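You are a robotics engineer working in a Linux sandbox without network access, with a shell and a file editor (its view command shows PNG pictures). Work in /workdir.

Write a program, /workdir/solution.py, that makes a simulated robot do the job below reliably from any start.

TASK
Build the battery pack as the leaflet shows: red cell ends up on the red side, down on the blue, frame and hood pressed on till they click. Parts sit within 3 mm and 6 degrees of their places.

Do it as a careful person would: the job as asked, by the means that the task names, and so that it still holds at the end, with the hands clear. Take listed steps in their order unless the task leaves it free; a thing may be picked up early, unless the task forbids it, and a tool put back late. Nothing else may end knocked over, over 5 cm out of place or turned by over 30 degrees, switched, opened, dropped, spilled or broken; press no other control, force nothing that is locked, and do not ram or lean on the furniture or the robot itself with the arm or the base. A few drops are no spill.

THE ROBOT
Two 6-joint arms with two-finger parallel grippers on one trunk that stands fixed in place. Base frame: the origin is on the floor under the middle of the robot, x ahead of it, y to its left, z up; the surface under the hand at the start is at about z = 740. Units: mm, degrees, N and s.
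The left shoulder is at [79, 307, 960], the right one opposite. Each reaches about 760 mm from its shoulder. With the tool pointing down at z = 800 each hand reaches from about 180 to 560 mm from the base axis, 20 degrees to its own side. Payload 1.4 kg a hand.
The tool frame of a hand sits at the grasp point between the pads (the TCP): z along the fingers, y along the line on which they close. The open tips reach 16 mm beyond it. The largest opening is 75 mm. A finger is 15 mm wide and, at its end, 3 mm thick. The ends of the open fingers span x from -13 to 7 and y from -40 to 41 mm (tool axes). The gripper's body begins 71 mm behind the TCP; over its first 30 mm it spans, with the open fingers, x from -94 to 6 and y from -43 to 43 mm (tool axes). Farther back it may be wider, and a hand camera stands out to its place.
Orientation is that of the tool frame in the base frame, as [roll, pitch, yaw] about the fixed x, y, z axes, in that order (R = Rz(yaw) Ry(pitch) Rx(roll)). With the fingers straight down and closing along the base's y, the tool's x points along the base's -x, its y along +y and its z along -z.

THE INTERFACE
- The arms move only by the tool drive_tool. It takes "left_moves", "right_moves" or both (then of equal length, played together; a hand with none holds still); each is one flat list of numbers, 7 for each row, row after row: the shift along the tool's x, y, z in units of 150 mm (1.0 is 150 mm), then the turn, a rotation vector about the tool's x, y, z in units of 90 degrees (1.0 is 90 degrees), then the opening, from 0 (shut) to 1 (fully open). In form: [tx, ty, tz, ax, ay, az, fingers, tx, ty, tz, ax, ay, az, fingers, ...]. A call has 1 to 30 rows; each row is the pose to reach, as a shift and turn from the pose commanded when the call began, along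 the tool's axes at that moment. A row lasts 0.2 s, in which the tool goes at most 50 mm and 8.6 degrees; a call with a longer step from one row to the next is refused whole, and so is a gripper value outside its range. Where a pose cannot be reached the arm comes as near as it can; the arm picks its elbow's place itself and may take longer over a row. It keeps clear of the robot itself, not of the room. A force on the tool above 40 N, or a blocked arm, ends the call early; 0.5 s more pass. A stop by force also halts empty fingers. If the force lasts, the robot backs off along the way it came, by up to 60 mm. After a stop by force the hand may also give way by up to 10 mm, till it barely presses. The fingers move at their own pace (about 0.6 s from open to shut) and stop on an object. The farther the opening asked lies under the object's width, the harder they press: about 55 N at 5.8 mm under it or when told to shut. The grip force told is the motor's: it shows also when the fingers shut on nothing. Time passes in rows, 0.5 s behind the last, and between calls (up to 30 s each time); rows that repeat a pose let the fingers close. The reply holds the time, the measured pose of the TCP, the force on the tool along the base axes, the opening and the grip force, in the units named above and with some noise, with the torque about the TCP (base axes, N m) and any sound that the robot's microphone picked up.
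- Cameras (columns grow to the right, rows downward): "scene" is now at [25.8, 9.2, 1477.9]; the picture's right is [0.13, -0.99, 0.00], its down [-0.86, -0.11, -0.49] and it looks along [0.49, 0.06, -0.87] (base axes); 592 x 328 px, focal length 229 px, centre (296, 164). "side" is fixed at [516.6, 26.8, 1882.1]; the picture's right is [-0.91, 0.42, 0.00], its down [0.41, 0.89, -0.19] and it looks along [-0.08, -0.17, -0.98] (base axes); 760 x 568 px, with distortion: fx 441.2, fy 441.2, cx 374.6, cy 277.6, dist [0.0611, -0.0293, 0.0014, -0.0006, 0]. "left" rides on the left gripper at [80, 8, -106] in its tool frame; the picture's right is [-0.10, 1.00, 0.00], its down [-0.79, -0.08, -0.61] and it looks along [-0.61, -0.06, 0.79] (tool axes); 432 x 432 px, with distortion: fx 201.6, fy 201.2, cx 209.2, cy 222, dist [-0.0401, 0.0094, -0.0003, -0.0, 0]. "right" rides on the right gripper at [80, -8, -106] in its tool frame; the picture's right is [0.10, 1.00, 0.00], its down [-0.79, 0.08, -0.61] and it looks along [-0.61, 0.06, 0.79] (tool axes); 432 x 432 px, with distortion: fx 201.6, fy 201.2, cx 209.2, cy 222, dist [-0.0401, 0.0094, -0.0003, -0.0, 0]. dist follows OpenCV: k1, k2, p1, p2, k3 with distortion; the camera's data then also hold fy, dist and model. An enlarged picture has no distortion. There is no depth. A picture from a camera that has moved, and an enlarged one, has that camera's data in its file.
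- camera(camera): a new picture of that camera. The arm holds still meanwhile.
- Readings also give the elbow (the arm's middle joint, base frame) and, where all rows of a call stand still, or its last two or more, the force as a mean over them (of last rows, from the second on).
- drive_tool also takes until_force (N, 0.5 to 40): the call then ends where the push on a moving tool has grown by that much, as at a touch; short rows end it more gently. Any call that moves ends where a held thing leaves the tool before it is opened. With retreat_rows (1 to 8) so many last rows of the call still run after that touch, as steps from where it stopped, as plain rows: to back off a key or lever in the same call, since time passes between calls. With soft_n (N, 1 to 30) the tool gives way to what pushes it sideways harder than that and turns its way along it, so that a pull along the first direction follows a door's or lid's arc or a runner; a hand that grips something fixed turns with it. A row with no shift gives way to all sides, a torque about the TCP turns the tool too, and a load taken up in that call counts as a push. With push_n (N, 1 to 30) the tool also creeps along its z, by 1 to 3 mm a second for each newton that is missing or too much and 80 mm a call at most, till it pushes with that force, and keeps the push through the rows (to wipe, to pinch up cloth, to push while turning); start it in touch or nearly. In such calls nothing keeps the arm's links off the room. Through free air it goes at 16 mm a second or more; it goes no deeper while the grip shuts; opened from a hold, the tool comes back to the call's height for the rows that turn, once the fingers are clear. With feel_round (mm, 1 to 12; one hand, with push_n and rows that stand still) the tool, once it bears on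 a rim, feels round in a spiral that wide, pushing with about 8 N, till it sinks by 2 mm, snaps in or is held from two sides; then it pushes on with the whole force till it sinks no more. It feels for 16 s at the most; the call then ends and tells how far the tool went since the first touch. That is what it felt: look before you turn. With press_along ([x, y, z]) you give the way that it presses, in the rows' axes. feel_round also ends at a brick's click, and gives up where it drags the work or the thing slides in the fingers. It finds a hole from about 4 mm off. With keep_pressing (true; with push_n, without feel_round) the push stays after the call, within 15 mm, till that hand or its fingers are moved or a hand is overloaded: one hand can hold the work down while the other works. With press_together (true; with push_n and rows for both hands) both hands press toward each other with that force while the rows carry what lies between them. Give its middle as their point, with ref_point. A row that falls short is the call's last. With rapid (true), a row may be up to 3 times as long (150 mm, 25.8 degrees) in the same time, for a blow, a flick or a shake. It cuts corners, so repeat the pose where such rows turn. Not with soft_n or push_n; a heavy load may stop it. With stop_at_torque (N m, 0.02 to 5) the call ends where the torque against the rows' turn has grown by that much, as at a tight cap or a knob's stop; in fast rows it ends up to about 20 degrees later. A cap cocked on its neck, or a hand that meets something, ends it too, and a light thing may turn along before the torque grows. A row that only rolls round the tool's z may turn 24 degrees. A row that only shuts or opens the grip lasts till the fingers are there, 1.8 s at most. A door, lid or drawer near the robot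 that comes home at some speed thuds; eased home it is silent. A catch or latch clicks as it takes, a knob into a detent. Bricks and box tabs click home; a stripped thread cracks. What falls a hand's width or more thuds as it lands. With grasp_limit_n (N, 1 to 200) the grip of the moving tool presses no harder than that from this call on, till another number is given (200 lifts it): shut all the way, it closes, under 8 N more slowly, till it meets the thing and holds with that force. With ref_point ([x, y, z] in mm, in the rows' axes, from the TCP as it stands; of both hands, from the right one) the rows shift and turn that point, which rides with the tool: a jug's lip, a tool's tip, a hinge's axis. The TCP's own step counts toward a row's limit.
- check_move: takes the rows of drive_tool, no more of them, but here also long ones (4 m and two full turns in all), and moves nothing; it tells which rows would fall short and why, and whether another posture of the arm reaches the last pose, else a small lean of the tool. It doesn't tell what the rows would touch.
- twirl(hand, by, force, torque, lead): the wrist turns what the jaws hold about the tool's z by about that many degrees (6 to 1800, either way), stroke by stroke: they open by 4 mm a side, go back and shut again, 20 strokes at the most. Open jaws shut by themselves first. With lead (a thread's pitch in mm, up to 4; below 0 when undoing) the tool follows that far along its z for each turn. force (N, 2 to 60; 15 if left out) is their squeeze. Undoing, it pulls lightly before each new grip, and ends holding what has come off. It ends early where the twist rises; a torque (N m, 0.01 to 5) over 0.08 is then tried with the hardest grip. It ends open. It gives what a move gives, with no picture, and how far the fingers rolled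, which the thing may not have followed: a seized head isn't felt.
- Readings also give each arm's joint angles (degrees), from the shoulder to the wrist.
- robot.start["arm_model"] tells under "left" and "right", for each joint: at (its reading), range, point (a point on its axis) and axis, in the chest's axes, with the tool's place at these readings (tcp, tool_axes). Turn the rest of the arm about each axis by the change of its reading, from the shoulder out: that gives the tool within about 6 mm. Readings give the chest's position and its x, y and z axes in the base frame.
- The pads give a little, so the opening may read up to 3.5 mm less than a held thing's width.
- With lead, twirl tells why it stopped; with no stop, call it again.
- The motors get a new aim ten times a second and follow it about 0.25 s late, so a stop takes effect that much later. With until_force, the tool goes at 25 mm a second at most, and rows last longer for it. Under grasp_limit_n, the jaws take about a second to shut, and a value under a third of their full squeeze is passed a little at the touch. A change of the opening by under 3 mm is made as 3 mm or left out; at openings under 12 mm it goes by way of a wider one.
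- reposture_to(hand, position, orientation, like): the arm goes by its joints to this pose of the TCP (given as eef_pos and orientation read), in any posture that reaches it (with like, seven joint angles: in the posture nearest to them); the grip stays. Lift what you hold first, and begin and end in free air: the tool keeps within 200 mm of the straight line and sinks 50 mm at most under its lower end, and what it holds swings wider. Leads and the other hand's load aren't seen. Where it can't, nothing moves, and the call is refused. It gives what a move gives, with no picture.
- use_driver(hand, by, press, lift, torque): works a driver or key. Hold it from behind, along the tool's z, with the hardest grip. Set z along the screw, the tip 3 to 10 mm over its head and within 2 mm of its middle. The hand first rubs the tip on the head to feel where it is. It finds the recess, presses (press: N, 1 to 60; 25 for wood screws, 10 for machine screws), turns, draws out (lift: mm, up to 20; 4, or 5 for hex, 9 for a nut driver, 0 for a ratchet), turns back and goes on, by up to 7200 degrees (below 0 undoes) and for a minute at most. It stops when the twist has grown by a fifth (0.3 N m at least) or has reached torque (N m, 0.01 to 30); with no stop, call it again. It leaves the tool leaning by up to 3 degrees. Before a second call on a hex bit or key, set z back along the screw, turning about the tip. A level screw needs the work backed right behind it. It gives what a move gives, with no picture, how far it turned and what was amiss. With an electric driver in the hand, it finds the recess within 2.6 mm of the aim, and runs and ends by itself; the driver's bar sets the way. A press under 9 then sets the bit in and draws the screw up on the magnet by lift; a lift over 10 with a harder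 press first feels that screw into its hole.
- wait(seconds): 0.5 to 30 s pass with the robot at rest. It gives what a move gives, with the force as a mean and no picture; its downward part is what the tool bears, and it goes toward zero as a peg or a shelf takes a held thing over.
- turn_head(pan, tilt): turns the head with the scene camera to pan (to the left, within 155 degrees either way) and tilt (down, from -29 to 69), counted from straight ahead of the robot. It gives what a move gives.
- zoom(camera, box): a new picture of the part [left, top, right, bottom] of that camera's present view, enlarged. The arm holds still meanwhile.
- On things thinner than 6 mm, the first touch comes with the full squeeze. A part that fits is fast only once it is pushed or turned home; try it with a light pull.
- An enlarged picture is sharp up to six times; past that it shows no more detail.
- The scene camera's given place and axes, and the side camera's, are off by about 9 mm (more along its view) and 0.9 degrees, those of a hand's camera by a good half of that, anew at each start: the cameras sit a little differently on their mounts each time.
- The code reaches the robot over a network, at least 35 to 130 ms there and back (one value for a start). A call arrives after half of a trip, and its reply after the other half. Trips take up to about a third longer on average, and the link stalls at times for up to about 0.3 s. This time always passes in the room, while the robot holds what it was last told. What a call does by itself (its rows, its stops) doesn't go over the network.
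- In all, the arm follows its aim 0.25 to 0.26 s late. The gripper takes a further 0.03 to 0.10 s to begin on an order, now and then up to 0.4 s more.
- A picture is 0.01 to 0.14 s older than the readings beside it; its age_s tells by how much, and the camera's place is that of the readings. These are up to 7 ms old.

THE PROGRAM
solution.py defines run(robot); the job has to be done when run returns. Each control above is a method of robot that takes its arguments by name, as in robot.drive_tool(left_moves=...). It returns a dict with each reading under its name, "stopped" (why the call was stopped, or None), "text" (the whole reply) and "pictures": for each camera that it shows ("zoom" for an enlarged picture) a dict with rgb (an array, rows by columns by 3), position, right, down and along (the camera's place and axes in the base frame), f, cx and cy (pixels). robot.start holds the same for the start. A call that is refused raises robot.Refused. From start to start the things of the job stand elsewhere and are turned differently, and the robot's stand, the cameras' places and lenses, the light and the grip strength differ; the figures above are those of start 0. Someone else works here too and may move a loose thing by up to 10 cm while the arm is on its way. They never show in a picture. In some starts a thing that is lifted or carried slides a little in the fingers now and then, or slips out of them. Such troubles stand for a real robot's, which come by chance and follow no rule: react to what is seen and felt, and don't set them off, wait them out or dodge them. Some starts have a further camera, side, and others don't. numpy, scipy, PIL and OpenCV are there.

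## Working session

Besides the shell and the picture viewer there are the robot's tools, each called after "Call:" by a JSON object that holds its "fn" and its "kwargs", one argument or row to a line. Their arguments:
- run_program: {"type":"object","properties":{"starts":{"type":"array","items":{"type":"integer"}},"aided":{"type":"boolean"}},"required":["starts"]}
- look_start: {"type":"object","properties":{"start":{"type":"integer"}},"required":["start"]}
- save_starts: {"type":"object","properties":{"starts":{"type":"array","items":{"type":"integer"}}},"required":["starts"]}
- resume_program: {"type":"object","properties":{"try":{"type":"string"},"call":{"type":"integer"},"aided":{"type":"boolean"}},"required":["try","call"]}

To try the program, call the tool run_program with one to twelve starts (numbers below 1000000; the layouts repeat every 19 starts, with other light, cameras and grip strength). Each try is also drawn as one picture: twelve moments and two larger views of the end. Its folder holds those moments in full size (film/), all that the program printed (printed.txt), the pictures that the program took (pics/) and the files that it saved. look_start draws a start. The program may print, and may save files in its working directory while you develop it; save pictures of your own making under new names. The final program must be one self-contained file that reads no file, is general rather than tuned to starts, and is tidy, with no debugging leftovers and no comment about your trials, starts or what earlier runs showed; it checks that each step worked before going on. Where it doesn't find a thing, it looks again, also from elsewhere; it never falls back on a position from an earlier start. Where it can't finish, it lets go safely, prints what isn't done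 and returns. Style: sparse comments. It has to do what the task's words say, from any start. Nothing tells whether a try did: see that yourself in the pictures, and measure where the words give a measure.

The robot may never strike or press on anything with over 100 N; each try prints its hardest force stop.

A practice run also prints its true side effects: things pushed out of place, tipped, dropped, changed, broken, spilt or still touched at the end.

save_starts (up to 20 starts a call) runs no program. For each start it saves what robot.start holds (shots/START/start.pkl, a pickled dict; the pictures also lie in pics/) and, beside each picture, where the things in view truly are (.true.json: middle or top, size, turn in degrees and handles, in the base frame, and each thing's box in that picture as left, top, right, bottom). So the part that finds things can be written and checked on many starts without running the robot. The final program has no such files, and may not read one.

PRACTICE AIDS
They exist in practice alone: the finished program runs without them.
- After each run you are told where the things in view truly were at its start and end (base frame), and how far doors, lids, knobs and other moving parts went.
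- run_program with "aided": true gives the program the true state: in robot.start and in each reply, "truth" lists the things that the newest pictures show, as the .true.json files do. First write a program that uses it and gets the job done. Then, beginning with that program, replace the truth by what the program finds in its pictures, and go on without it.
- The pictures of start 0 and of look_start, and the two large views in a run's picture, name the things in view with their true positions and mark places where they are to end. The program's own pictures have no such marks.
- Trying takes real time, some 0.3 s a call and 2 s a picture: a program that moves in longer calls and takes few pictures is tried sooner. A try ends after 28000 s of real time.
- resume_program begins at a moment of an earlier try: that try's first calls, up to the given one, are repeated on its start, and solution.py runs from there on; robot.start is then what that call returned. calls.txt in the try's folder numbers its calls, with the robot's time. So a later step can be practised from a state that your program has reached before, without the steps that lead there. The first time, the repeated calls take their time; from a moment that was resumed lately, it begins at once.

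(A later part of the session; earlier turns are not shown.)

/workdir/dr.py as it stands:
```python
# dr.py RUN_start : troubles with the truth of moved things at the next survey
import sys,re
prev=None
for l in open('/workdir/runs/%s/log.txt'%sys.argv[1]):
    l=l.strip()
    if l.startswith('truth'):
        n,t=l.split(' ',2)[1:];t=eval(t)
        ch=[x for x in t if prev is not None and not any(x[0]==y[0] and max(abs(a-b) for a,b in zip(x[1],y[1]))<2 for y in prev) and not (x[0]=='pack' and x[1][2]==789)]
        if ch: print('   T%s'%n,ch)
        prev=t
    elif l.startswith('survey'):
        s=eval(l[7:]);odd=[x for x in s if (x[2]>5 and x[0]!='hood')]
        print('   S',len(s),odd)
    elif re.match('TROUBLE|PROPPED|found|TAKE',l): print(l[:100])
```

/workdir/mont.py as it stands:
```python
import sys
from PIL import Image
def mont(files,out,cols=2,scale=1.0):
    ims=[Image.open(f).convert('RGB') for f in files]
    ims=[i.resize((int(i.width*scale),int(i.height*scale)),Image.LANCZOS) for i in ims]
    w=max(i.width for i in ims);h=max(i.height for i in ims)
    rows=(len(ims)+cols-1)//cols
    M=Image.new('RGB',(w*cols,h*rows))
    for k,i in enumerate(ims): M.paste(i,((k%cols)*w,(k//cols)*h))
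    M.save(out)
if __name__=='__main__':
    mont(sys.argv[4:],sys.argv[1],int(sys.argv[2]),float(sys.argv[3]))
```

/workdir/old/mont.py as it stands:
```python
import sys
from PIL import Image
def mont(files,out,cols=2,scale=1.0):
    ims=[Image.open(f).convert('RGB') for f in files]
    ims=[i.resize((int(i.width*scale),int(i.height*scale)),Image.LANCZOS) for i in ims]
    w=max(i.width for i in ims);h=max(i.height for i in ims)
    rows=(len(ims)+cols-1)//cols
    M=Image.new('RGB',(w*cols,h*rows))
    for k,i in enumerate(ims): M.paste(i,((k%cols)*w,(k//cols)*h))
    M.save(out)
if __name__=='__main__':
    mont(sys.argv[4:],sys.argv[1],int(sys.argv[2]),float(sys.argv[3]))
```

```bash
cd /workdir; python3 dr.py 068_start262 | head -30; grep -n -B12 -A6 "held thing left" runs/068_start262/log.txt | cut -c1-250 | head -60; grep -n -B6 -A4 "held thing left" runs/068_start255/log.txt | cut -c1-250 | head -30
```

```text
   S 12 []
TAKE minus left final q [ -3.67  27.98 123.65 -18.84 -10.13  -9.22] cost 4.03 [70.8]
TAKE minus left final q [  2.07  22.12 136.84 -29.68 -13.92 -11.41] cost 4.42 [137.9]
TAKE minus left final q [ 13.76  32.47 112.42  -8.25   9.66   9.85] cost 3.79 [186.8]
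TAKE plus left final q [ 5.29 44.9  91.42 -0.26 -3.19 -3.47] cost 3.44 [235.3]
TAKE plus left final q [-5.83 54.75 75.32  1.93  3.2   2.69] cost 3.92 [284.4]
TAKE plus left final q [  4.06   4.6  150.64  -9.44 -22.06 -29.12] cost 3.98 [331.7]
TROUBLE the left arm was stopped [354.5]
   S 6 []
TROUBLE the cell with its red end up is not seen [500.4]
   S 6 []
TROUBLE the cell with its red end up is not seen [643.4]
   S 6 []
TROUBLE the cell with its red end up is not seen [783.9]
   S 6 []
TROUBLE the cell with its red end up is not seen [918.4]
   S 7 [('plus', [347, -655, 759], 75)]
TAKE plus right stage q [-57.94  39.66 107.19   5.99 -27.2  -36.09] cost 21.38 [928.3]
TROUBLE the cell with its red end up is not where it was [958.0]
   S 6 []
TROUBLE the cell with its red end up is not seen [1091.8]
   S 6 []
TROUBLE the cell with its red end up is not seen [1228.4]
   S 6 []
TROUBLE the cell with its red end up is not seen [1367.2]
   S 6 []
TROUBLE the cell with its red end up is not seen [1507.9]
   S 6 []
TROUBLE the cell with its red end up is not seen [1646.5]
   S 6 []
558-    LAG 1 4.23 4.13 150.71 -9.20 -19.76 -28.17 -0.00 0.00 -1.00 0.00 -1.00 -0.00 0.11 0.37 0.03 -0.57 -0.23 0.12 0.00 0.00 -0.21 0.00 -0.22 0.02 1 0
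559-  see 110 l plus q 0.78 moved [-0.43 -0.7  -0.11  0.01  0.76 -0.  ]
560-      chi 0.10
561-      offset [-0.27  0.28  0.13  0.05 -2.22 -1.34  0.48 -4.12  1.35] at [359.98 363.24 740.02] left [-0.74  0.03 -0.04  0.01  0.72  0.  ]
562-   servo [0.58 0.65 0.58] 0.32
563-  gripped 19.80 21
564-    mv l dq [-0.   -9.61 -4.8  14.41 -0.   -0.  ] err [-0.09 -0.36  0.14 -0.14 -0.21 -0.01] lag [ 0.18 -0.64 -0.2   0.37  0.24  0.01]
565-    LAG 1 4.08 -5.75 146.03 4.96 -20.12 -28.06 0.00 -1.00 -1.00 1.00 0.00 0.00 0.18 -0.64 -0.20 0.37 0.24 0.01 -0.00 -9.61 -4.80 14.41 -0.00 -0.00 0 1
566-  see 111 l plus q 0.82 moved [-0.49  0.37  0.05  0.31  0.34  0.  ]
567-      chi 0.04
568-      offset [-0.27  0.28  0.13  0.05 -2.22 -1.34  0.48 -4.12  1.35] at [360.14 363.58 786.53] left [-0.02  0.    0.01  0.    0.    0.  ]
569-INSERT plus q [-20.76  49.57  69.73  20.26  -0.4   -1.17] [351.9]
570:  TEXT 354.50 stopped in row 10 (left hand): the held thing left the tool; the commanded pose is now the measured one
571-TROUBLE the left arm was stopped [354.5] 
572-  TEXT 359.00 heard: thud
573-    mv l dq [-0.   -2.91 -4.24  7.15 -0.   -0.  ] err [-0.07 -0.49  0.74 -0.45 -0.08 -0.07] lag [-0.01 -0.51 -0.8   0.67  0.01  0.03]
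574-    LAG 1 -1.94 4.25 120.85 17.33 -14.38 -20.53 -0.00 -1.00 -1.00 1.00 0.00 -0.00 -0.01 -0.51 -0.80 0.67 0.01 0.03 -0.00 -2.91 -4.24 7.15 -0.00 -0.00 0 0
575-    mv l dq [ 87.18 -14.55 -41.03  57.71  16.58  21.85] err [ 0.03 -0.63  0.53 -0.4  -0.22  0.03] lag [ 0.06 -0.37 -0.59  0.63  0.26  0.17]
576-    LAG 1 85.30 -10.91 80.40 74.55 2.00 1.37 1.00 -1.00 -1.00 1.00 1.00 1.00 0.06 -0.37 -0.59 0.63 0.26 0.17 87.18 -14.55 -41.03 57.71 16.58 21.85 1 0
654-    mv l dq [-0.   -5.23 -0.82  6.06 -0.   -0.  ] err [ 0.05  0.67  0.61 -0.48  0.06  0.06] lag [-0.11 -1.13 -0.8   0.79  0.09 -0.13]
655-    LAG 1 -18.95 59.01 69.16 -10.96 -8.38 -3.62 -0.00 -1.00 -1.00 1.00 0.00 -0.00 -0.11 -1.13 -0.80 0.79 0.09 -0.13 -0.00 -5.23 -0.82 6.06 -0.00 -0.00 0 1
656-  see 131 l plus q 0.79 moved [-0.66  0.47  0.09  0.75  0.98 -0.  ]
657-      chi 0.27
658-      offset [ 0.25 -0.08  0.04 -0.23  0.36 -0.31  1.39  0.55 -3.94] at [708.65 105.03 774.47] left [-0.01  0.    0.01  0.02  0.11 -0.  ]
659-INSERT plus q [-26.75  58.57  69.48 -13.5    2.94   0.83] [404.9]
660:  TEXT 407.60 stopped in row 10 (left hand): the held thing left the tool; the commanded pose is now the measured one
661-TROUBLE the left arm was stopped [407.6] 
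662-    mv l dq [ 0.   -1.72 -3.79  5.51 -0.   -0.  ] err [ 0.05  0.68  0.26 -0.14  0.03  0.03] lag [-0.1  -1.14 -0.45  0.44 -0.1  -0.01]
663-    LAG 1 -25.61 51.76 61.86 1.58 0.29 0.46 -0.00 -1.00 -1.00 1.00 -0.00 0.00 -0.10 -1.14 -0.45 0.44 -0.10 -0.01 0.00 -1.72 -3.79 5.51 -0.00 -0.00 0 0
664-    mv l dq [110.35 -61.73  18.02  73.69  -0.65  -0.15] err [ 0.13  0.04 -0.11 -0.11 -0.34 -0.17] lag [ 0.14 -0.5   0.43  0.42  0.08 -0.06]
run 066: 4/12 OOM-killed in first survey (4GB sandbox, 12 parallel) -> lowering peak memory
survey peak 718 -> 245 MB (View.around crops, float16 maps); mem.py measures; sreg.py regression
run 067 = dev (old/v067) 240-251
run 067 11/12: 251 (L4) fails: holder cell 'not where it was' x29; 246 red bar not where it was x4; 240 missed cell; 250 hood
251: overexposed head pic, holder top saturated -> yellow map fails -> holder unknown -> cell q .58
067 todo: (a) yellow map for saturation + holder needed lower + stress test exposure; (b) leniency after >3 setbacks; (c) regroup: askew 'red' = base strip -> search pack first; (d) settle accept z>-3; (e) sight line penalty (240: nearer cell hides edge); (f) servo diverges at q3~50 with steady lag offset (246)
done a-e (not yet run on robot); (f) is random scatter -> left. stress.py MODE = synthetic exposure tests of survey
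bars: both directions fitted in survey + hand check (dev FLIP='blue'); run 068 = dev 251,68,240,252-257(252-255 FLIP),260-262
```

```bash
cd /workdir; cat dr.py; cat build.py; cat trace_.py; grep -h -A14 "FORCED DROP" runs/049_start108/log.txt | grep -E "FORCED|truth" | cut -c1-400 | head -8; ls runs | wc -l; grep -l "held thing left" runs/*/log.txt | wc -l
```

```text
# dr.py RUN_start : troubles with the truth of moved things at the next survey
import sys,re
prev=None
for l in open('/workdir/runs/%s/log.txt'%sys.argv[1]):
    l=l.strip()
    if l.startswith('truth'):
        n,t=l.split(' ',2)[1:];t=eval(t)
        ch=[x for x in t if prev is not None and not any(x[0]==y[0] and max(abs(a-b) for a,b in zip(x[1],y[1]))<2 for y in prev) and not (x[0]=='pack' and x[1][2]==789)]
        if ch: print('   T%s'%n,ch)
        prev=t
    elif l.startswith('survey'):
        s=eval(l[7:]);odd=[x for x in s if (x[2]>5 and x[0]!='hood')]
        print('   S',len(s),odd)
    elif re.match('TROUBLE|PROPPED|found|TAKE',l): print(l[:100])
import sys,re
final=len(sys.argv)>1 and sys.argv[1]=='final'
out=[]
for m in 'kin vis parts survey plan arm eyes job'.split():
    lines=open(f'/workdir/{m}.py').read().split('\n')
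    lines=[l for l in lines if not re.match(r'from \w+ import \*  #dev',l) and not (final and l.endswith('#dev'))]
    out.append('\n'.join(lines).strip('\n'))
    if m=='kin' and not final: out.append("import sys,glob;sys.path.insert(0,'/workdir')\nfrom trace_ import *\nimport traceback;FLIP=STOP=SKIP=FROM=ONLY=HIDE=LIFTED=0;DROP={};DROPPED=[];DROPAT=(.3,.8);PLAN={}\n"+';'.join(sys.argv[2:])+"\nglobals().update(PLAN.get(int(os.getcwd().split('start')[-1]),{}) if 'start' in os.getcwd() else {})")
open('/workdir/solution.py','w').write('\n\n\n'.join(out)+'\n')
import numpy as np,os,pickle,time
from dev import draw
from PIL import Image
_log=open('log.txt','w');_n=[0];T0=time.time();now=[0]
def log(*a,level=1):
    a=[('%.2f'%x if isinstance(x,(float,np.floating)) else x) for x in a]
    print(*a,file=_log,flush=True)
def snap(tag,view,items):
    _n[0]+=1;os.makedirs('s',exist_ok=True);Image.fromarray(draw(view,items,1.25)).save('s/%03d_%s.jpg'%(_n[0],tag),quality=88);return _n[0]
def truths(r):
    t=r.get('truth',[]);t=t.get('things',t) if isinstance(t,dict) else t
    return [(x['name'].split()[-2][:4],[round(c) for c in x['centre']],round(x.get('tilt',0)),round(x['yaw'])) for x in t if x['name']!='thing']
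KNOWN=('time_s','left_','right_','chest','head ','right joints','left joints','stops so far')
def extra(r):
    now[0]=r['time_s']
    for l in r['text'].split('\n'):
        if l and not l.startswith(KNOWN): log('  TEXT',r['time_s'],l[:300])
def dump(view,T,choices,doubt,others,how):
    os.makedirs('h',exist_ok=True)
    pickle.dump(dict(rgb=view.rgb,f=view.f,centre=view.centre,cam=view.cam,T=T,choices=choices,doubt=doubt,how=how,others=[(s.boxes,s.rods,at) for s,at in others]),open('h/%03d_%d.pkl'%(_n[0]+1,len(os.listdir('h'))),'wb'))
FORCED DROP at [551.65  41.59 911.17]
  truth 1 [('pack', [629, 63, 775], 0, -51), ('pack', [489, 49, 775], 0, -92), ('pack', [595, 12, 775], 0, 7), ('pack', [521, 112, 779], 180, -83), ('pack', [469, 1, 751], 90, -61), ('pack', [509, 212, 779], 180, -83), ('bus', [507, -421, 754], 0, 54), ('bus', [647, -311, 754], 0, -69), ('circ', [482, -96, 749], 0, -117), ('spac', [333, -116, 749], 0, 115), ('pack', [331, -307, 773], 90, 85)]
FORCED DROP at [562.82 115.36 897.97]
  truth 2 [('pack', [632, 61, 775], 0, -61), ('pack', [489, 49, 775], 0, -92), ('pack', [595, 11, 775], 0, 8), ('pack', [644, -140, 789], 180, -101), ('pack', [469, 1, 751], 90, -61), ('pack', [595, 59, 751], 90, -37), ('bus', [507, -421, 754], 0, 54), ('bus', [647, -311, 754], 0, -69), ('circ', [482, -96, 749], 0, -117), ('spac', [333, -116, 749], 0, 115), ('pack', [331, -307, 773], 90, 85)]
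FORCED DROP at [508.2   66.75 915.6 ]
  truth 7 [('pack', [632, 61, 775], 0, -61), ('pack', [489, 49, 775], 0, -92), ('pack', [596, 12, 775], 0, 10), ('pack', [644, -140, 789], 180, -101), ('pack', [644, -166, 789], 180, -11), ('pack', [583, 43, 751], 90, 164), ('bus', [507, -421, 754], 0, 54), ('bus', [647, -311, 754], 0, -69), ('circ', [482, -96, 749], 0, -117), ('spac', [333, -116, 749], 0, 115), ('pack', [331, -307, 773], 90, 85)]
FORCED DROP at [548.64 -27.   883.61]
  truth 8 [('pack', [632, 61, 775], 0, -61), ('pack', [555, -25, 775], 0, -100), ('pack', [596, 12, 775], 0, 10), ('pack', [643, -140, 789], 180, -101), ('pack', [644, -166, 789], 180, -11), ('pack', [643, -114, 789], 180, -147), ('bus', [507, -421, 754], 0, 54), ('bus', [647, -311, 754], 0, -69), ('circ', [482, -96, 749], 0, -117), ('spac', [333, -116, 749], 0, 115), ('pack', [331, -307, 773], 90
301
34
```

```bash
cd /workdir; cat eyes.py
```

```text
from arm import *  #dev

PARK = np.array([85, -10, 80, 75, 0, 0.])
# What the filter estimates: each arm's bias, the places of the base and of a loose thing, and the seat of a part in the fingers.
BIAS, BASE, LOOSE, HOLD = np.arange(18).reshape(2, 9), np.arange(18, 21), np.arange(21, 24), np.arange(24, 30)


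def bias_doubt():
    """Covariance of an arm's bias. Hand down in front of the shoulder, the readings are right to some millimetres."""
    spread = np.diag([.7, 1.2, 1.2, 3.5, 2, 3, 4, 4, 2.5])
    spread[6:] -= jacobian(np.array([0, 25, 75, 80, 0, 0.]))[:3] @ spread[:6]
    return spread @ spread.T


def tipping(pivot, axis, angle):
    """Covariance of a pose that may be tipped by about that angle about an axis through the pivot."""
    way = np.r_[np.cross(pivot, axis) * DEG, axis] * angle
    return np.outer(way, way)


class Workplace(Planner):
    """Keeps the planner's knowledge up to date from the cameras."""

    def __init__(self, robot):
        super().__init__()
        self.robot, self.arms = robot, [Arm(robot, 'left'), Arm(robot, 'right')]
        self.todo, self.seating, self.refuted, self.setbacks = list(SEATS), None, [], 0
        self.pairs, self.sighted, self.bench_map = {}, False, None
        self.doubt = block_diag(bias_doubt(), bias_doubt(), np.diag(np.r_[20, 20, 2, np.zeros(9)] ** 2))

    def other(self, arm):
        return self.arms[arm is self.arms[0]]

    def travel(self, arm, goal, opening=None):
        self.park(self.other(arm))
        self.move(arm, goal, opening)

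    def beside(self, arm, plan, *args):
        """Plan for one arm with the other one's hand in the way."""
        other = self.other(arm)
        self.hands = [] if other.parked else [Thing('hand', other.tcp, gripper_shape(other.width, True))]
        self.hands += [Thing(other.held.kind, other.tcp @ inv(other.hold))] if other.held else []
        result, self.hands = plan(arm, *args), []
        return result

    def move(self, arm, goal, opening=None):
        for _ in range(2):
            if arm.unsure:
                arm.jump(arm.q)
            path = self.beside(arm, self.path, goal)
            if path is None:
                raise Trouble('there is no clear way for the %s arm' % arm.name)
            arm.sweep(path, opening)
            if not arm.unsure:
                return

    def park(self, arm):
        if not arm.parked:
            q = PARK * (arm.side, 1, 1, 1, 1, 1)
            if self.base:
                self.move(arm, fk(arm.foot, q))
            else:
                arm.jump(q)
            arm.parked = True

    def head_view(self, pan, tilt):
        self.robot.turn_head(pan=pan, tilt=tilt)
        full = self.robot.camera(camera='scene')['pictures']['scene']
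        view = View(full)
        uv = view.pixel(apply(inv(view.cam), grid((160, 870), (-660, 730), (TABLE, TABLE + 75))))
        lo, hi, size = np.maximum(uv.min(0), 0), np.minimum(uv.max(0), view.size), view.size * view.f / 800
        count = np.ceil((hi - lo - 6) / (size - 6)).astype(int)
        corners = grid(*(np.linspace(lo[i], hi[i] - size[i], count[i]) for i in (0, 1)), 0)[:, :2]
        tiles = [self.robot.zoom(camera='scene', box=np.r_[c, c + size].tolist())['pictures']['zoom'] for c in corners]
        pickle.dump((full, tiles), open('survey%d.pkl' % len(glob.glob('survey*')), 'wb'))  #dev
        log('  truth', len(glob.glob('survey*')) - 1, truths(self.robot.camera(camera='scene')))  #dev
        return View(stitch(full, tiles))

    def survey(self):
        """Find the base and all parts that are not yet in the pack."""
        for arm in self.arms:
            self.park(arm)
            self.distrust(arm)
        kinds, best = [kind for kind, _ in self.todo] + ['holder'], []
        for pan, tilt in ((0, 55), (20, 62), (-20, 48)):
            survey = Survey(self.head_view(pan, tilt))
            if not self.base:
                self.base = survey.find_base()
                if not self.base:
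                    continue
                self.walls, self.bench_map = survey.walls, survey.bench
                self.bench = cv2.convexHull(survey.xy[survey.bench].astype(np.float32))
            back = self.base.rough @ inv(self.base.T)
            pack = [Thing(t.kind, back @ t.T, t.shape) for t in [self.base] + self.placed]
            best = max(best, survey.find_parts(kinds, pack, self.refuted, kinds[0] if self.setbacks else None), key=len)
            if len(best) >= len(kinds) - bool(self.seating):
                break
        self.loose = best
        if FLIP and len(self.todo) == 11: self.loose = [Thing(t.kind, t.T @ pose(rz(180))) if t.kind == FLIP else t for t in best]  #dev
        if HIDE: self.loose = [t for t in best if t.kind not in HIDE]  #dev
        self.share_cells()
        if self.base:
            self.align()
        log('survey', [(t.kind, np.round(t.centre).astype(int).tolist(), int(lean(t.T))) for t in self.loose])  #dev

    def share_cells(self):
        """The cells are all alike: one that lies, or stands the wrong way up, goes to the row that lacks one."""
        lacking, spare = [kind for kind, _ in self.todo if kind in CELLS], []
        for cell in [t for t in self.loose if t.kind in CELLS]:
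            if cell.kind in lacking and lean(cell.T) < 45:
                lacking.remove(cell.kind)
            else:
                spare.append(cell)
        for cell, kind in zip(spare, lacking):
            if cell.kind != kind:
                self.loose[self.loose.index(cell)] = cell.reversed()

    def missing(self, kind):
        """Whether the bench shows fewer parts of this sort than the pack still needs."""
        return sum(family(t.kind) == family(kind) for t in self.loose) < sum(family(k) == family(kind) for k, _ in self.todo)

    def search_by_hand(self, kind):
        """Look over the bench with the hand cameras for a part that the head camera does not show."""
        self.refuted = []
        for arm in self.arms:
            for azimuth in (-40 * arm.side, 10 * arm.side):
                if self.missing(kind):
                    self.travel(arm, pose(tool(azimuth, 0), arm.origin + rz(azimuth) @ (350, 0, -10)), 75)
                    survey = Survey(arm.wide_view(), self.bench_map)
                    for thing in survey.find_parts([kind], [self.base] + self.placed + self.loose + self.walls, (), kind, 1.45):
                        thing.rough = None
                        self.loose.append(thing)
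                        log('  found by hand', thing.kind, thing.centre, lean(thing.T), thing.note)  #dev
                    self.share_cells()

    def align(self):
        """Correct what the head camera saw by what the hand cameras have seen since."""
        self.pairs['base'] = (self.base.rough[:2, 3], self.base.T[:2, 3])
        head, hand = np.moveaxis(list(self.pairs.values()), 1, 0)

        def kernel(a, b):
            return 25 ** 2 + (a - head[0]) @ (b - head[0]).T * .02 ** 2
        weights = np.linalg.solve(kernel(head, head) + 9 * np.eye(len(head)), hand - head)
        for thing in self.loose + self.walls:
            if thing.rough is not None:
                thing.T = shift(*(kernel(thing.rough[None, :2, 3], head) @ weights)[0], 0) @ thing.rough

    def occluders(self, arm, view, thing):
        eye, far = inv(view.cam), norm(thing.centre - view.cam[:3, 3]) + 80
        out = [(t.shape, eye @ t.T) for t in [self.base] + self.placed + self.loose
               if t is not thing and norm(t.centre - view.cam[:3, 3]) < far]
        return out + [(gripper_shape(each.width, each is not arm), eye @ each.tcp) for each in self.arms
                      if each is arm or not each.parked]

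    @staticmethod
    def frame_points(things, margin):
        corners = np.vstack([apply(t.T, t.shape.corners() * ((.65, .7, 1) if t.kind == 'base' else 1)) for t in things])
        return (corners[:, None] + margin * np.r_[np.eye(3), -np.eye(3)]).reshape(-1, 3)

    def find(self, arm, view, thing, doubt, choices):
        """Fit a thing that lies within doubt mm of a pose in one of these lists; gives its pose in the camera's frame."""
        others, eye = self.occluders(arm, view, thing), inv(view.cam)
        if thing.kind == 'hood': dump(view, thing.T, choices, doubt, others, 'held' if thing is arm.held else 'watch' if self.holder(thing) else 'loose' if thing in self.loose else 'seat')  #dev
        view, middle = view.tinted() if thing.kind == 'hood' else view, apply(eye, thing.centre)
        way, pixels, fits = middle / norm(middle), view.f / norm(middle), []
        spread = np.r_[[max(doubt, 3)] * 3, [2.5 if doubt > 5 or thing is arm.held else 1.5] * 3]

        def best_with(T, reach):
            """Fits are weighed by their number of edges, lest a pose win that hides most of them."""
            fit = refine(view, thing.shape, T, spread, others, reach)
            fits.append(((fit[1] - .42) * (len(visible(view, thing.shape, fit[0], others)[0]) if fit[1] > .42 else 1), fit))
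            return max(fits, key=lambda c: c[0])[1]
        for poses in choices:
            poses = [eye @ T for T in poses]
            if doubt > 5:
                rolls = (0, -3, 3) if doubt > 15 else (0,)
                poses = [shift(*way * d) @ twist(np.r_[0, 0, 0, way * roll]) @ T for T in poses for roll in rolls
                         for d in np.linspace(-doubt, doubt, 5 if doubt > 15 else 3) * .7]
            best = best_with(slide(view, thing.shape, poses, doubt * pixels, others), (9, 6, 4, 3) if doubt > 5 else (6, 4, 3))
            if best[1] > .66:
                return best
        for step in np.r_[np.eye(3), -np.eye(3)] * 7 if doubt > 5 else ():
            best = best_with(best[0] @ shift(*step), (6, 4, 3))
        return best

    def holder(self, thing):
        return next((arm for arm in self.arms if arm.held is thing), None)

    def swung(self, thing):
        """Lists of poses to try for a thing: as it is known, then turned ever farther about the fingers or on the bench."""
        arm = self.holder(thing)
        pivot = apply(arm.tcp, (0, 0, 11)) if arm else thing.centre

        def turned(axis, angles):
            return [shift(*pivot) @ twist(np.r_[0, 0, 0, axis * a]) @ shift(*-pivot) @ thing.T for a in angles]
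        choices = [[thing.T]] + ([[arm.tcp @ inv(arm.hop.grip)]] if arm else [])
        if thing.kind != 'base' and (thing.kind not in CELLS or not arm and lean(thing.T) > 30):
            choices += [turned(thing.T[:3, 2] if arm else np.eye(3)[2], (a, -a)) for a in (6, 12, 18, 24)]
        if arm:
            choices += [turned(arm.tcp[:3, 1], (a, -a)) for a in (7, 14, 22, 30)]
        return choices

    def find_handle(self, arm, hood):
        """From afar the hood's two ends look alike: turn it about if the handle shows at the other one."""
        view = arm.look(self.frame_points([hood], 25))
        seen = self.find(arm, view, hood, 18, self.swung(hood))[0]
        turn = shift(0, 0, 41.5) @ twist(np.r_[0, 0, 0, 180 * hood.T[2, :3]]) @ shift(0, 0, -41.5)
        others = self.occluders(arm, view, hood)
        shown = [refine(view, HANDLE, T, (2, 2, 2, .3, .3, .3), others + [(hood.shape, T)], (5, 3))[1] or .52
                 for T in (seen, seen @ turn)]
        log('  handle', snap('handle', view, [(hood.shape, seen)]), shown)  #dev
        if shown[1] > shown[0] + .08:
            hood.T = hood.T @ turn
            hood.rough = None if hood.rough is None else hood.rough @ turn

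    def carry_on(self):
        for arm in self.arms:
            if arm.held:
                arm.held.T = arm.tcp @ inv(arm.hold)

    def observe(self, arm, things, doubt):
        """Take a picture of these things, which lie within doubt mm of their known places; tells which were seen."""
        self.carry_on()
        view = arm.look(self.frame_points(things, max(doubt, 4)))
        self.carry_on()
        return [self.locate(arm, view, thing, doubt if thing is things[0] else min(doubt, 6)) for thing in things]

    def locate(self, arm, view, thing, doubt):
        seen, quality, information = self.find(arm, view, thing, doubt, self.swung(thing)[:None if doubt > 5 else 1])
        n = snap(thing.kind, view, [(thing.shape, seen, self.occluders(arm, view, thing))])  #dev
        log('  see', n, arm.name[0], thing.kind, 'q', quality, 'moved', untwist(inv(thing.T) @ view.cam @ seen))  #dev
        rough = thing.rough
        lenient = self.setbacks > 3 and not self.holder(thing)
        if quality < (.6 if thing.kind in CELLS else .42 if thing.kind == 'hood' else .5) - .05 * lenient:
            return False
        if thing.kind in BARS and rough is not None:  # from afar, the stud may have been seen at the wrong end
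            log('  turned', refine(view, thing.shape, seen @ pose(rz(180)), np.full(6, 2.), self.occluders(arm, view, thing))[1])  #dev
            if refine(view, thing.shape, seen @ pose(rz(180)), np.full(6, 2.), self.occluders(arm, view, thing))[1] > quality + .03:
                return False
        place, sharp, tipped = view.cam @ seen, quality > .66, askew(thing.kind, thing.T)
        if (sharp or tipped) and thing in self.loose and not self.holder(thing):
            propped = tipped or apply(place, thing.middle)[2] - thing.centre[2] > 9 or lean(place @ inv(thing.T)) > 10
            if propped or not self.learn(arm, thing, seen, information, 25):
                log('  PROPPED')  #dev
                thing.T, thing.rough = place, None
                return True
        elif not self.learn(arm, thing, seen, information):
            if not (sharp and thing is self.base and doubt > 5):
                return False
            self.distrust(arm, bias_doubt())
            if not self.learn(arm, thing, seen, information):
                return False
        view.cam = arm.tcp @ arm.mount
        self.carry_on()
        log('      offset', arm.bias, 'at', thing.T[:3, 3], 'left', untwist(inv(thing.T) @ view.cam @ seen), level=2)  #dev
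        if thing is self.base and quality > .62:
            arm.trusted, self.sighted = arm.bias, True
        if thing is not self.base and rough is not None:
            if norm(thing.T[:2, 3] - rough[:2, 3] - self.base.T[:2, 3] + self.base.rough[:2, 3]) < 25:
                self.pairs[len(self.pairs)] = (rough[:2, 3], thing.T[:2, 3])
            thing.rough = None
        self.align()
        return True

    def distrust(self, arm, more=0):
        """Fall back on the bias that the last good look at the base gave."""
        slots = BIAS[self.arms.index(arm)]
        log('  distrust', arm.name, arm.bias - arm.trusted, np.any(more))  #dev
        self.doubt[np.ix_(slots, slots)] += np.diag(arm.bias - arm.trusted) ** 2 + more
        arm.bias = arm.trusted

    def forget(self, slots, spread):
        self.doubt[slots], self.doubt[:, slots] = 0, 0
        self.doubt[slots, slots] = np.square(spread)

    @staticmethod
    def edge_on(thing, eye):
        """Seen nearly edge on, a flat part may seem tipped about its near edge; gives the covariance of that."""
        x, _, z = thing.shape.boxes[0][1]
        return tipping((x * np.sign(eye[0]), 0, z), (0, 1, 0), 7 * ramp((eye[2] - z) / norm(eye[:2]), .5, .25))

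    @staticmethod
    def wobble(thing):
        """Covariance of how a loose thing rests; a cell may lean in the holder, and a bar on its side may seem rolled."""
        pivot, angle = ((0, 0, 62), 2.5) if thing.kind in CELLS and lean(thing.T) < 30 else (thing.middle, .5)
        up, roll = np.r_[thing.T[2, :3], 0, 0, 0], tipping(pivot, (0, 1, 0), 4 * (thing.kind in BARS and lean(thing.T) > 60))
        return sum(tipping(pivot, axis, angle) for axis in thing.T[:2, :3]) + np.outer(up, up) * .5 ** 2 + roll

    def learn(self, arm, thing, seen, information, gate=60):
        """Kalman step from the pose of a thing in the arm's camera."""
        holder = self.holder(thing)
        self.forget(LOOSE, (50, 50, 30))
        for each, joints in zip(self.arms, BIAS[:, :6]):
            moved, each.seen_at = np.abs(each.q - each.seen_at), each.q
            self.doubt[joints, joints] += .03 ** 2
            if moved.max() > .03:
                self.doubt[joints, joints] += (.05 + np.minimum(moved, .5) * (.3, .1, .1, .15, .2, .2)) ** 2
                self.doubt[joints, joints] += min(.005 * norm(moved), .35) ** 2
                self.doubt[HOLD, HOLD] += np.square([.3, .15, .3, .5, .8, .5]) * bool(each.held)

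        def tcp(each, x):
            more = x[BIAS[self.arms.index(each)]]
            return fk(each.foot + more[6:], each.q + each.offset + more[:6])

        def slid(T, x):
            return pose(rz(x[2]), T[:3, 3] + (x[0], x[1], 0)) @ pose(T[:3, :3])

        def hold(x):
            return holder.hold @ shift(0, 0, 11) @ twist(x[HOLD]) @ shift(0, 0, -11)

        def miss(x):
            place = tcp(holder, x) @ inv(hold(x)) if holder else slid(thing.T, x[BASE if thing is self.base else LOOSE])
            return untwist(inv(place) @ tcp(arm, x) @ arm.mount @ seen)
        unit = np.eye(len(self.doubt))
        error = miss(unit[0] * 0)
        J = np.array([miss(step) - error for step in unit * .01]).T * 100
        ray = np.r_[inv(seen)[:3, 3] - thing.middle, 0, 0, 0]
        noise = np.linalg.inv(information) + np.diag([.15, .15, .15, .2, .2, .2]) ** 2 + np.outer(ray, ray) * .005 ** 2
        if holder is arm and thing.kind in FLAT:
            noise += self.edge_on(thing, inv(seen)[:3, 3])
        elif holder is arm and thing.kind == 'hood':
            noise += np.diag([1, .3, 3, .5, .5, 2.5]) ** 2  # its walls' inner edges show through
        elif not holder and thing is not self.base:
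            noise += self.wobble(thing)
        S = np.linalg.inv(J @ self.doubt @ J.T + noise)
        if holder and error @ S @ error > 25:
            log('  SLIP', error @ S @ error)  #dev
            self.forget(HOLD, (8, 1, 8, 1.5, 15, 1.5) if thing.kind == 'hood' else (8, 2, 8, 8, 15, 8))
            S = np.linalg.inv(J @ self.doubt @ J.T + noise)
        log('      chi', error @ S @ error, level=2)  #dev
        if error @ S @ error > gate:
            log('  GATE', error @ S @ error)  #dev
            return False
        gain = self.doubt @ J.T @ S
        x, keep = -gain @ error, unit - gain @ J
        self.doubt = keep @ self.doubt @ keep.T + gain @ noise @ gain.T
        if thing is not self.base and not holder:
            thing.T = slid(thing.T, x[LOOSE])
        if holder:
            holder.hold = hold(x)
        for each, slots in zip(self.arms, BIAS):
            each.bias = each.bias + x[slots]
        before, self.base.T = self.base.T, slid(self.base.T, x[BASE])
        for part in self.placed:
            part.T = self.base.T @ inv(before) @ part.T
        return True

    def calibrate(self, arm):
        """Find the camera's mount from the fingers, then the joint offsets from views of the base."""
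        for x, y, z in ((290, 310, 190), (270, 200, 200), (300, 380, 210)):
            if not arm.calibrated:
                self.travel(arm, pose(tool(0, -12), (x, y * arm.side, TABLE + z)), 55)
                arm.find_mount()
        seen = 0
        for how in ((0, 15, 0), (-25, 30, 25), (25, 30, -25), (0, 35, 0), (10, 5, 0)):
            T = self.overlook(arm, self.base.centre, *how)
            if seen < 3 and T is not None:
                self.travel(arm, T)
                seen += self.observe(arm, [self.base], 20 if seen else 45)[0]
        if not arm.calibrated:
            raise Trouble('the %s camera does not see its fingers' % arm.name)
```

```bash
cd /workdir; cat > dh.py <<'E'
import glob,re,numpy as np
rows=[]
for f in sorted(glob.glob('runs/0[34][349]_*/log.txt')):
    prev=None;drop=None;kind=None
    for l in open(f):
        l=l.strip()
        if l.startswith('TAKE'): kind=l.split()[1]; how=l.split()[3]
        if l.startswith('FORCED DROP at'): drop=np.array([float(x) for x in re.findall(r'-?\d+\.?\d*',l)])
        if l.startswith('truth'):
            try: t=eval(l.split(' ',2)[2])
            except: continue
            if drop is not None and kind in('plus','minus') and prev is not None:
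                ch=[x for x in t if x[0]=='pack' and x[1][2] not in (789,773) and not any(y[0]=='pack' and max(abs(a-b) for a,b in zip(x[1],y[1]))<6 for y in prev)]
                if len(ch)==1: rows.append((drop[2],np.hypot(*(np.array(ch[0][1][:2])-drop[:2])),ch[0][2],ch[0][1],how,f[5:17]))
                else: rows.append((drop[2],-1,len(ch),None,how,f[5:17]))
            drop=None;prev=t
for r in sorted(rows,key=lambda r:r[0]): print('%.0f %.0f'%r[:2],*r[2:])
E
python3 dh.py
```

```text
793 -1 0 None stage 049_start113
799 -1 2 None stage 034_start51/
800 38 90 [408, 164, 751] stage 049_start115
801 3 90 [396, 251, 751] stage 049_start118
802 4 90 [381, 4, 751] stage 049_start116
804 7 90 [451, 62, 751] stage 049_start116
804 -1 0 None stage 049_start109
806 -1 0 None final 049_start110
818 49 90 [490, 6, 751] final 049_start115
820 104 90 [328, 119, 751] stage 049_start108
821 4 90 [560, 315, 772] stage 049_start119
822 362 90 [175, 45, 751] stage 049_start111
824 1 90 [404, 213, 751] stage 049_start110
829 45 90 [629, 221, 751] stage 049_start119
847 116 90 [590, 211, 751] final 049_start114
849 92 90 [520, 69, 750] final 049_start108
852 -1 0 None final 049_start114
852 60 90 [411, -38, 751] final 049_start116
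856 55 90 [426, 55, 751] final 049_start115
858 144 90 [464, 125, 751] final 049_start115
858 47 90 [485, 336, 751] final 049_start109
858 58 90 [549, 96, 751] final 049_start114
859 49 90 [505, 321, 772] final 049_start110
864 87 90 [389, 332, 751] final 049_start109
865 6 180 [613, 190, 797] final 034_start45/
870 49 90 [491, 278, 751] final 049_start115
875 46 90 [508, 399, 751] final 049_start109
875 58 90 [599, 122, 751] final 049_start119
877 3 0 [562, 39, 775] final 034_start46/
877 1 0 [536, 221, 775] final 034_start47/
877 178 90 [460, 130, 751] final 049_start113
877 127 90 [581, 164, 751] final 049_start118
880 76 90 [399, 249, 751] final 049_start110
880 -1 0 None final 049_start113
880 48 90 [660, 172, 751] final 049_start118
881 114 90 [460, 52, 751] final 049_start116
883 139 90 [724, 354, 750] final 049_start112
883 64 90 [563, 287, 751] final 049_start113
884 7 0 [555, -25, 775] final 049_start108
884 3 0 [557, 176, 775] final 049_start116
885 -1 0 None final 049_start111
886 89 90 [551, 120, 751] final 049_start114
886 2 180 [503, 293, 797] final 049_start113
886 78 90 [485, -16, 751] final 049_start116
887 52 90 [590, 210, 772] final 034_start46/
887 704 90 [-156, -314, 11] final 049_start114
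889 3 0 [453, -37, 775] final 049_start115
890 59 90 [495, -38, 751] final 034_start45/
895 16 180 [396, 438, 797] final 049_start109
896 53 100 [597, 270, 756] final 034_start47/
897 118 90 [574, 413, 751] stage 049_start109
897 60 90 [650, 206, 751] final 049_start119
897 13 180 [565, 160, 775] final 034_start46/
898 94 90 [576, 192, 751] final 049_start110
898 65 90 [595, 59, 751] final 049_start108
902 30 90 [695, -29, 750] final 049_start117
902 43 90 [495, 204, 751] final 034_start47/
902 57 90 [610, 205, 751] final 049_start119
903 -1 2 None final 049_start118
904 3 180 [608, 112, 775] final 034_start50/
905 39 90 [520, 86, 751] final 049_start113
905 131 90 [643, 38, 751] final 049_start117
906 14 0 [484, -4, 775] final 034_start45/
907 -1 2 None final 034_start51/
908 -1 2 None final 034_start51/
909 3 180 [558, 356, 797] final 049_start110
909 130 90 [438, 345, 751] final 049_start119
911 1242 90 [-652, 711, 11] final 049_start118
911 81 90 [504, 135, 751] final 049_start111
911 92 90 [469, 1, 751] final 049_start108
911 46 107 [602, -11, 760] final 034_start46/
913 55 90 [596, 216, 751] final 049_start112
915 44 90 [571, 126, 772] final 034_start45/
916 78 90 [583, 43, 751] stage 049_start108
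916 -1 2 None final 034_start47/
921 51 99 [493, -58, 755] final 034_start50/
929 146 90 [479, 41, 753] final 049_start118
944 86 90 [478, -16, 751] final 034_start50/
```

```bash
cd /workdir; for f in $(grep -l "held thing left" runs/*/log.txt); do n=$(grep -c "held thing left" $f); k=$(grep -E "^TAKE|held thing left|^INSERT" $f | grep -B2 "held thing left" | grep -E "^TAKE|held" | awk '{printf "%s/%s ", ($1=="TAKE")?$2:$6, ($1=="TAKE")?$4:"r"}'); e=$(grep "^END" $f | cut -c1-8); echo "$f $n $k $e"; done; grep -l "arm was stopped" runs/0{42,58,60}*/printed.txt
```

```text
runs/022_start1/log.txt 4 minus/final 11/r stopped:/r minus/final 14/r stopped:/r  END 10 [
runs/025_start7/log.txt 2 minus/final 10/r stopped:/r  END 0 [9
runs/031_start37/log.txt 2 blue/stage 8/r hood/final 5/r  END 1 [1
runs/031_start44/log.txt 1 minus/final 24/r  END 10 [
runs/032_start37/log.txt 2 minus/final 12/r minus/final 6/r  END 0 [1
runs/033_start38/log.txt 1 minus/final minus/stage 8/r  END 9 [5
runs/033_start43/log.txt 2 minus/final minus/stage 11/r plus/final 4/r  END 6 [9
runs/038_start65/log.txt 1 board/stage board/final 13/r  END 0 [1
runs/038_start70/log.txt 1 hood/final 19/r  END 1 [1
runs/040_start76/log.txt 1 blue/final 12/r  END 3 [1
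runs/041_start81/log.txt 1 plus/final 12/r  END 0 [9
runs/043_start102/log.txt 1 plus/final 10/r  END 5 [1
runs/043_start105/log.txt 1 plus/final 14/r  END 0 [1
runs/043_start96/log.txt 1 hood/final 21/r  END 0 [1
runs/054_start201/log.txt 3 minus/final 7/r frame/final 13/r frame/final 4/r  END 0 [1
runs/057_start277/log.txt 1 red/rake red/stage 13/r  END 2 [9
runs/063_start164/log.txt 1 frame/final 13/r  END 1 [1
runs/063_start166/log.txt 1 plus/final 13/r  END 0 [1
runs/063_start169/log.txt 1 hood/stage hood/stage 24/r  END 0 [9
runs/064_start194/log.txt 1 minus/final 12/r  END 0 [1
runs/064_start208/log.txt 2 plus/final 4/r hood/tow hood/final 14/r  END 0 [1
runs/065_start193/log.txt 1 minus/final 10/r  END 0 [8
runs/065_start221/log.txt 1 minus/final 11/r  END 0 [1
runs/065_start64/log.txt 1 minus/final 13/r  END 0 [9
runs/066_start187/log.txt 1 plus/final 11/r  END 0 [1
runs/066_start198/log.txt 1 frame/final 12/r  END 0 [1
runs/066_start207/log.txt 1 minus/final 16/r  END 0 [1
runs/067_start243/log.txt 1 minus/final 8/r  END 0 [9
runs/067_start250/log.txt 1 hood/final 8/r  END 0 [1
runs/068_start254/log.txt 1 red/stage 11/r  END 0 [1
runs/068_start255/log.txt 1 plus/final 10/r  END 6 [1
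runs/068_start256/log.txt 1 hood/stage 23/r  END 0 [8
runs/068_start262/log.txt 1 plus/final 10/r  END 6 [2
runs/068_start68/log.txt 1 red/stage red/final 11/r  END 0 [1
runs/042_start88/printed.txt
runs/058_start141/printed.txt
runs/058_start142/printed.txt
runs/058_start143/printed.txt
runs/060_start145/printed.txt
runs/060_start149/printed.txt
runs/060_start296/printed.txt
```

```bash
cd /workdir; grep -E "offset|^TAKE plus left rake|mv l" runs/068_start255/log.txt | awk '/TAKE/{n++} n>=1' | grep -E "TAKE|offset" | awk '/TAKE/{print; next} {sub(/.* at /,""); sub(/ left.*/,""); print "      ",$0}' | cut -c1-110 | head -90; ls runs/068_start255/s | tail -5; cat tcl.py
```

```text
TAKE plus left rake q [-11.22  77.35  51.87 -11.16   3.66 -58.05] [-12.71  -0.99  36.62] [449.6]
       [727.29 136.37 750.5 ]
       [727.49 136.85 750.5 ]
       [727.94 136.9  750.5 ]
       [720.87 135.69 750.5 ]
TAKE plus left rake q [-10.1   72.18  55.73  -1.8    4.25 -56.9 ] [-12.53  -0.64  14.  ] [512.1]
       [722.12 141.94 750.5 ]
       [722.17 142.25 750.5 ]
       [722.18 142.43 750.5 ]
       [721.93 142.35 750.5 ]
       [722.06 142.44 750.5 ]
TAKE plus left rake q [-11.08  74.09  59.55 -15.57   3.74 -58.01] [-12.79  -1.    35.85] [577.3]
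       [722.36 144.72 747.44]
       [722.34 144.86 747.44]
       [722.33 144.71 747.44]
       [722.41 144.82 747.44]
       [722.2  144.69 747.44]
       [721.83 142.95 750.5 ]
TAKE plus left rake q [-10.68  74.98  56.97 -13.89   3.71 -58.02] [-12.71  -0.68  36.77] [645.6]
       [721.93 148.23 750.5 ]
       [722.71 148.61 750.5 ]
       [722.92 148.65 750.5 ]
       [722.97 148.83 750.5 ]
       [725.12 150.44 750.5 ]
TAKE plus left rake q [-18.52  75.12  56.65 -13.71  -3.71  58.03] [-12.72   1.86  35.25] [708.4]
       [727.17 152.18 750.5 ]
       [727.69 154.36 750.5 ]
       [727.67 154.34 750.5 ]
       [727.62 154.61 750.5 ]
       [727.4  154.73 750.5 ]
       [722.24 152.52 750.5 ]
TAKE plus left rake q [-11.49  79.66  46.99  -8.62   2.48 -58.68] [-12.71  -0.53  59.82] [772.1]
       [725.63 159.85 750.5 ]
       [723.92 158.41 750.5 ]
       [722.8  154.86 750.5 ]
       [722.83 154.51 750.5 ]
       [722.01 158.59 750.5 ]
TAKE plus left rake q [-11.    79.05  48.27  -9.29   2.48 -58.68] [-12.71  -0.53  59.83] [832.9]
       [726.06 166.04 750.5 ]
       [724.72 165.05 750.5 ]
       [724.55 162.02 750.5 ]
       [724.39 162.05 750.5 ]
       [728.37 168.03 750.5 ]
TAKE plus left rake q [ -9.68  74.43  55.96 -12.35   2.94 -43.44] [-12.31  -1.06  37.02] [893.8]
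       [729.36 173.05 750.5 ]
       [730.28 174.03 750.5 ]
       [730.13 173.85 750.5 ]
       [729.63 173.12 750.5 ]
       [746.9  184.52 750.5 ]
TAKE plus left rake q [-14.19  73.39  60.41 -15.77  -2.42  58.71] [-12.72   1.87  12.01] [953.8]
       [747.19 185.1  750.5 ]
       [746.35 184.77 750.5 ]
       [746.78 184.13 750.5 ]
TAKE plus left rake q [-14.16  76.74  48.69   0.6   -1.98  58.56] [-12.51   2.17  12.17] [1010.9]
       [741.36 186.46 740.12]
       [741.36 185.49 740.12]
       [741.54 185.37 740.12]
       [743.54 186.43 750.5 ]
TAKE plus left rake q [-14.11  74.2   51.52   0.3   -1.93  58.6 ] [-12.53   2.06  11.85] [1067.5]
       [745.8  188.33 750.5 ]
       [745.44 189.55 750.5 ]
       [745.11 189.2  750.5 ]
       [745.16 189.48 750.5 ]
       [738.61 185.46 750.5 ]
TAKE plus left rake q [-14.3   72.65  54.77  -1.39  -1.92  58.61] [-12.53   2.06  11.8 ] [1125.7]
       [742.06 186.6  750.5 ]
       [742.14 188.17 750.5 ]
       [742.26 188.37 750.5 ]
       [742.15 189.   750.5 ]
       [742.36 188.31 750.5 ]
       [736.42 184.92 750.5 ]
TAKE plus left rake q [-14.4   71.94  56.24  -2.16  -1.89  58.62] [-12.53   2.05  11.75] [1185.0]
       [738.86 185.46 750.5 ]
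       [738.73 185.45 750.5 ]
       [748.79 190.22 750.5 ]
TAKE plus left rake q [-13.79  72.93  61.39 -16.3   -2.06  58.91] [-12.72   1.8   11.52] [1240.9]
       [751.2  190.87 750.5 ]
       [751.16 190.34 750.5 ]
       [751.57 189.99 750.5 ]
       [751.58 189.38 750.5 ]
       [736.38 185.82 750.5 ]
TAKE plus left rake q [-14.35  71.68  56.79  -2.44  -1.83  58.67] [-12.53   2.03  11.61] [1302.3]
       [740.42 187.29 750.5 ]
       [740.45 189.85 750.5 ]
       [740.11 190.4  750.5 ]
       [742.14 190.13 750.5 ]
       [742.43 190.17 750.5 ]
       [741.29 187.58 750.5 ]
TAKE plus left rake q [-14.12  72.95  54.15  -1.07  -1.78  58.7 ] [-12.53   2.02  11.55] [1361.9]
       [744.8  189.53 750.5 ]
213_plus.jpg
214_plus.jpg
215_plus.jpg
216_plus.jpg
217_plus.jpg
# tcl.py : awkward lying cells
from syn import *
def case(L,xy,a,nseat=2,verbose=True):
    P=world(L)
    for kind,seat in SEATS[:nseat]:
        P.base.shape=P.base.shape.joined(SHAPES[kind],seat[:3,3]);P.loose.remove([t for t in P.loose if t.kind==kind][0])
    kind,seat=SEATS[nseat];t=[t for t in P.loose if t.kind==kind][0]
    t.T=pose(rz(a),(*xy,740))@CELL_LYING
    if kind=='minus': t.T=t.T@pose(rx(180),(0,0,70))
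    for u in P.loose: u.rough=None
    return P,t,seat
def attempt(P,t,seat):
    txt=''
    for k in range(6):
        for depth,P.daring in ((0,0),(2,0),(2,3.5)):
            h=P.plan(t,seat,depth)
            if h: break
        if not h:
            st=P.shoving(t)
            if st and abs(norm(st[2])-50)<1:
                ax=t.T[:3,2];w=st[2];t.T=shift(*w*.5+ax*(w@ax)*.3)@t.T;txt+='~%s%s%s '%(st[0].name,ik(st[0].foot,st[1])[0].round().astype(int),t.centre[:2].round());continue
            if st: t.T=pushed(t,*st);txt+='^%s '%t.centre[:2].round();continue
            return txt+'FAIL'
        txt+='%sw%d(%d)%s '%(h.arm.name,h.width,h.cost,'!'*bool(P.daring));t.T=h.target
        if h.final: return txt
    return txt+'FAIL'
if __name__=='__main__':
  for L,xy,a in ((112%19,(724,354),99),(117%19,(643,38),-127),(111%19,(175,45),-70)):
    for f in (0,180):
        t0=time.time();print(L,xy,a+f,attempt(*case(L,xy,a+f)),'%.0fs'%(time.time()-t0),flush=True)
```

```bash
cd /workdir; python3 mont.py /tmp/a.png 3 0.6 runs/068_start255/s/{132,133,134,135,210,212}_*.jpg; ls runs/068_start255/film
```

```text
00_0s.png
01_114s.png
02_251s.png
03_518s.png
04_685s.png
05_871s.png
06_989s.png
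07_1104s.png
08_1164s.png
09_1280s.png
10_1397s.png
11_1456s.png
```

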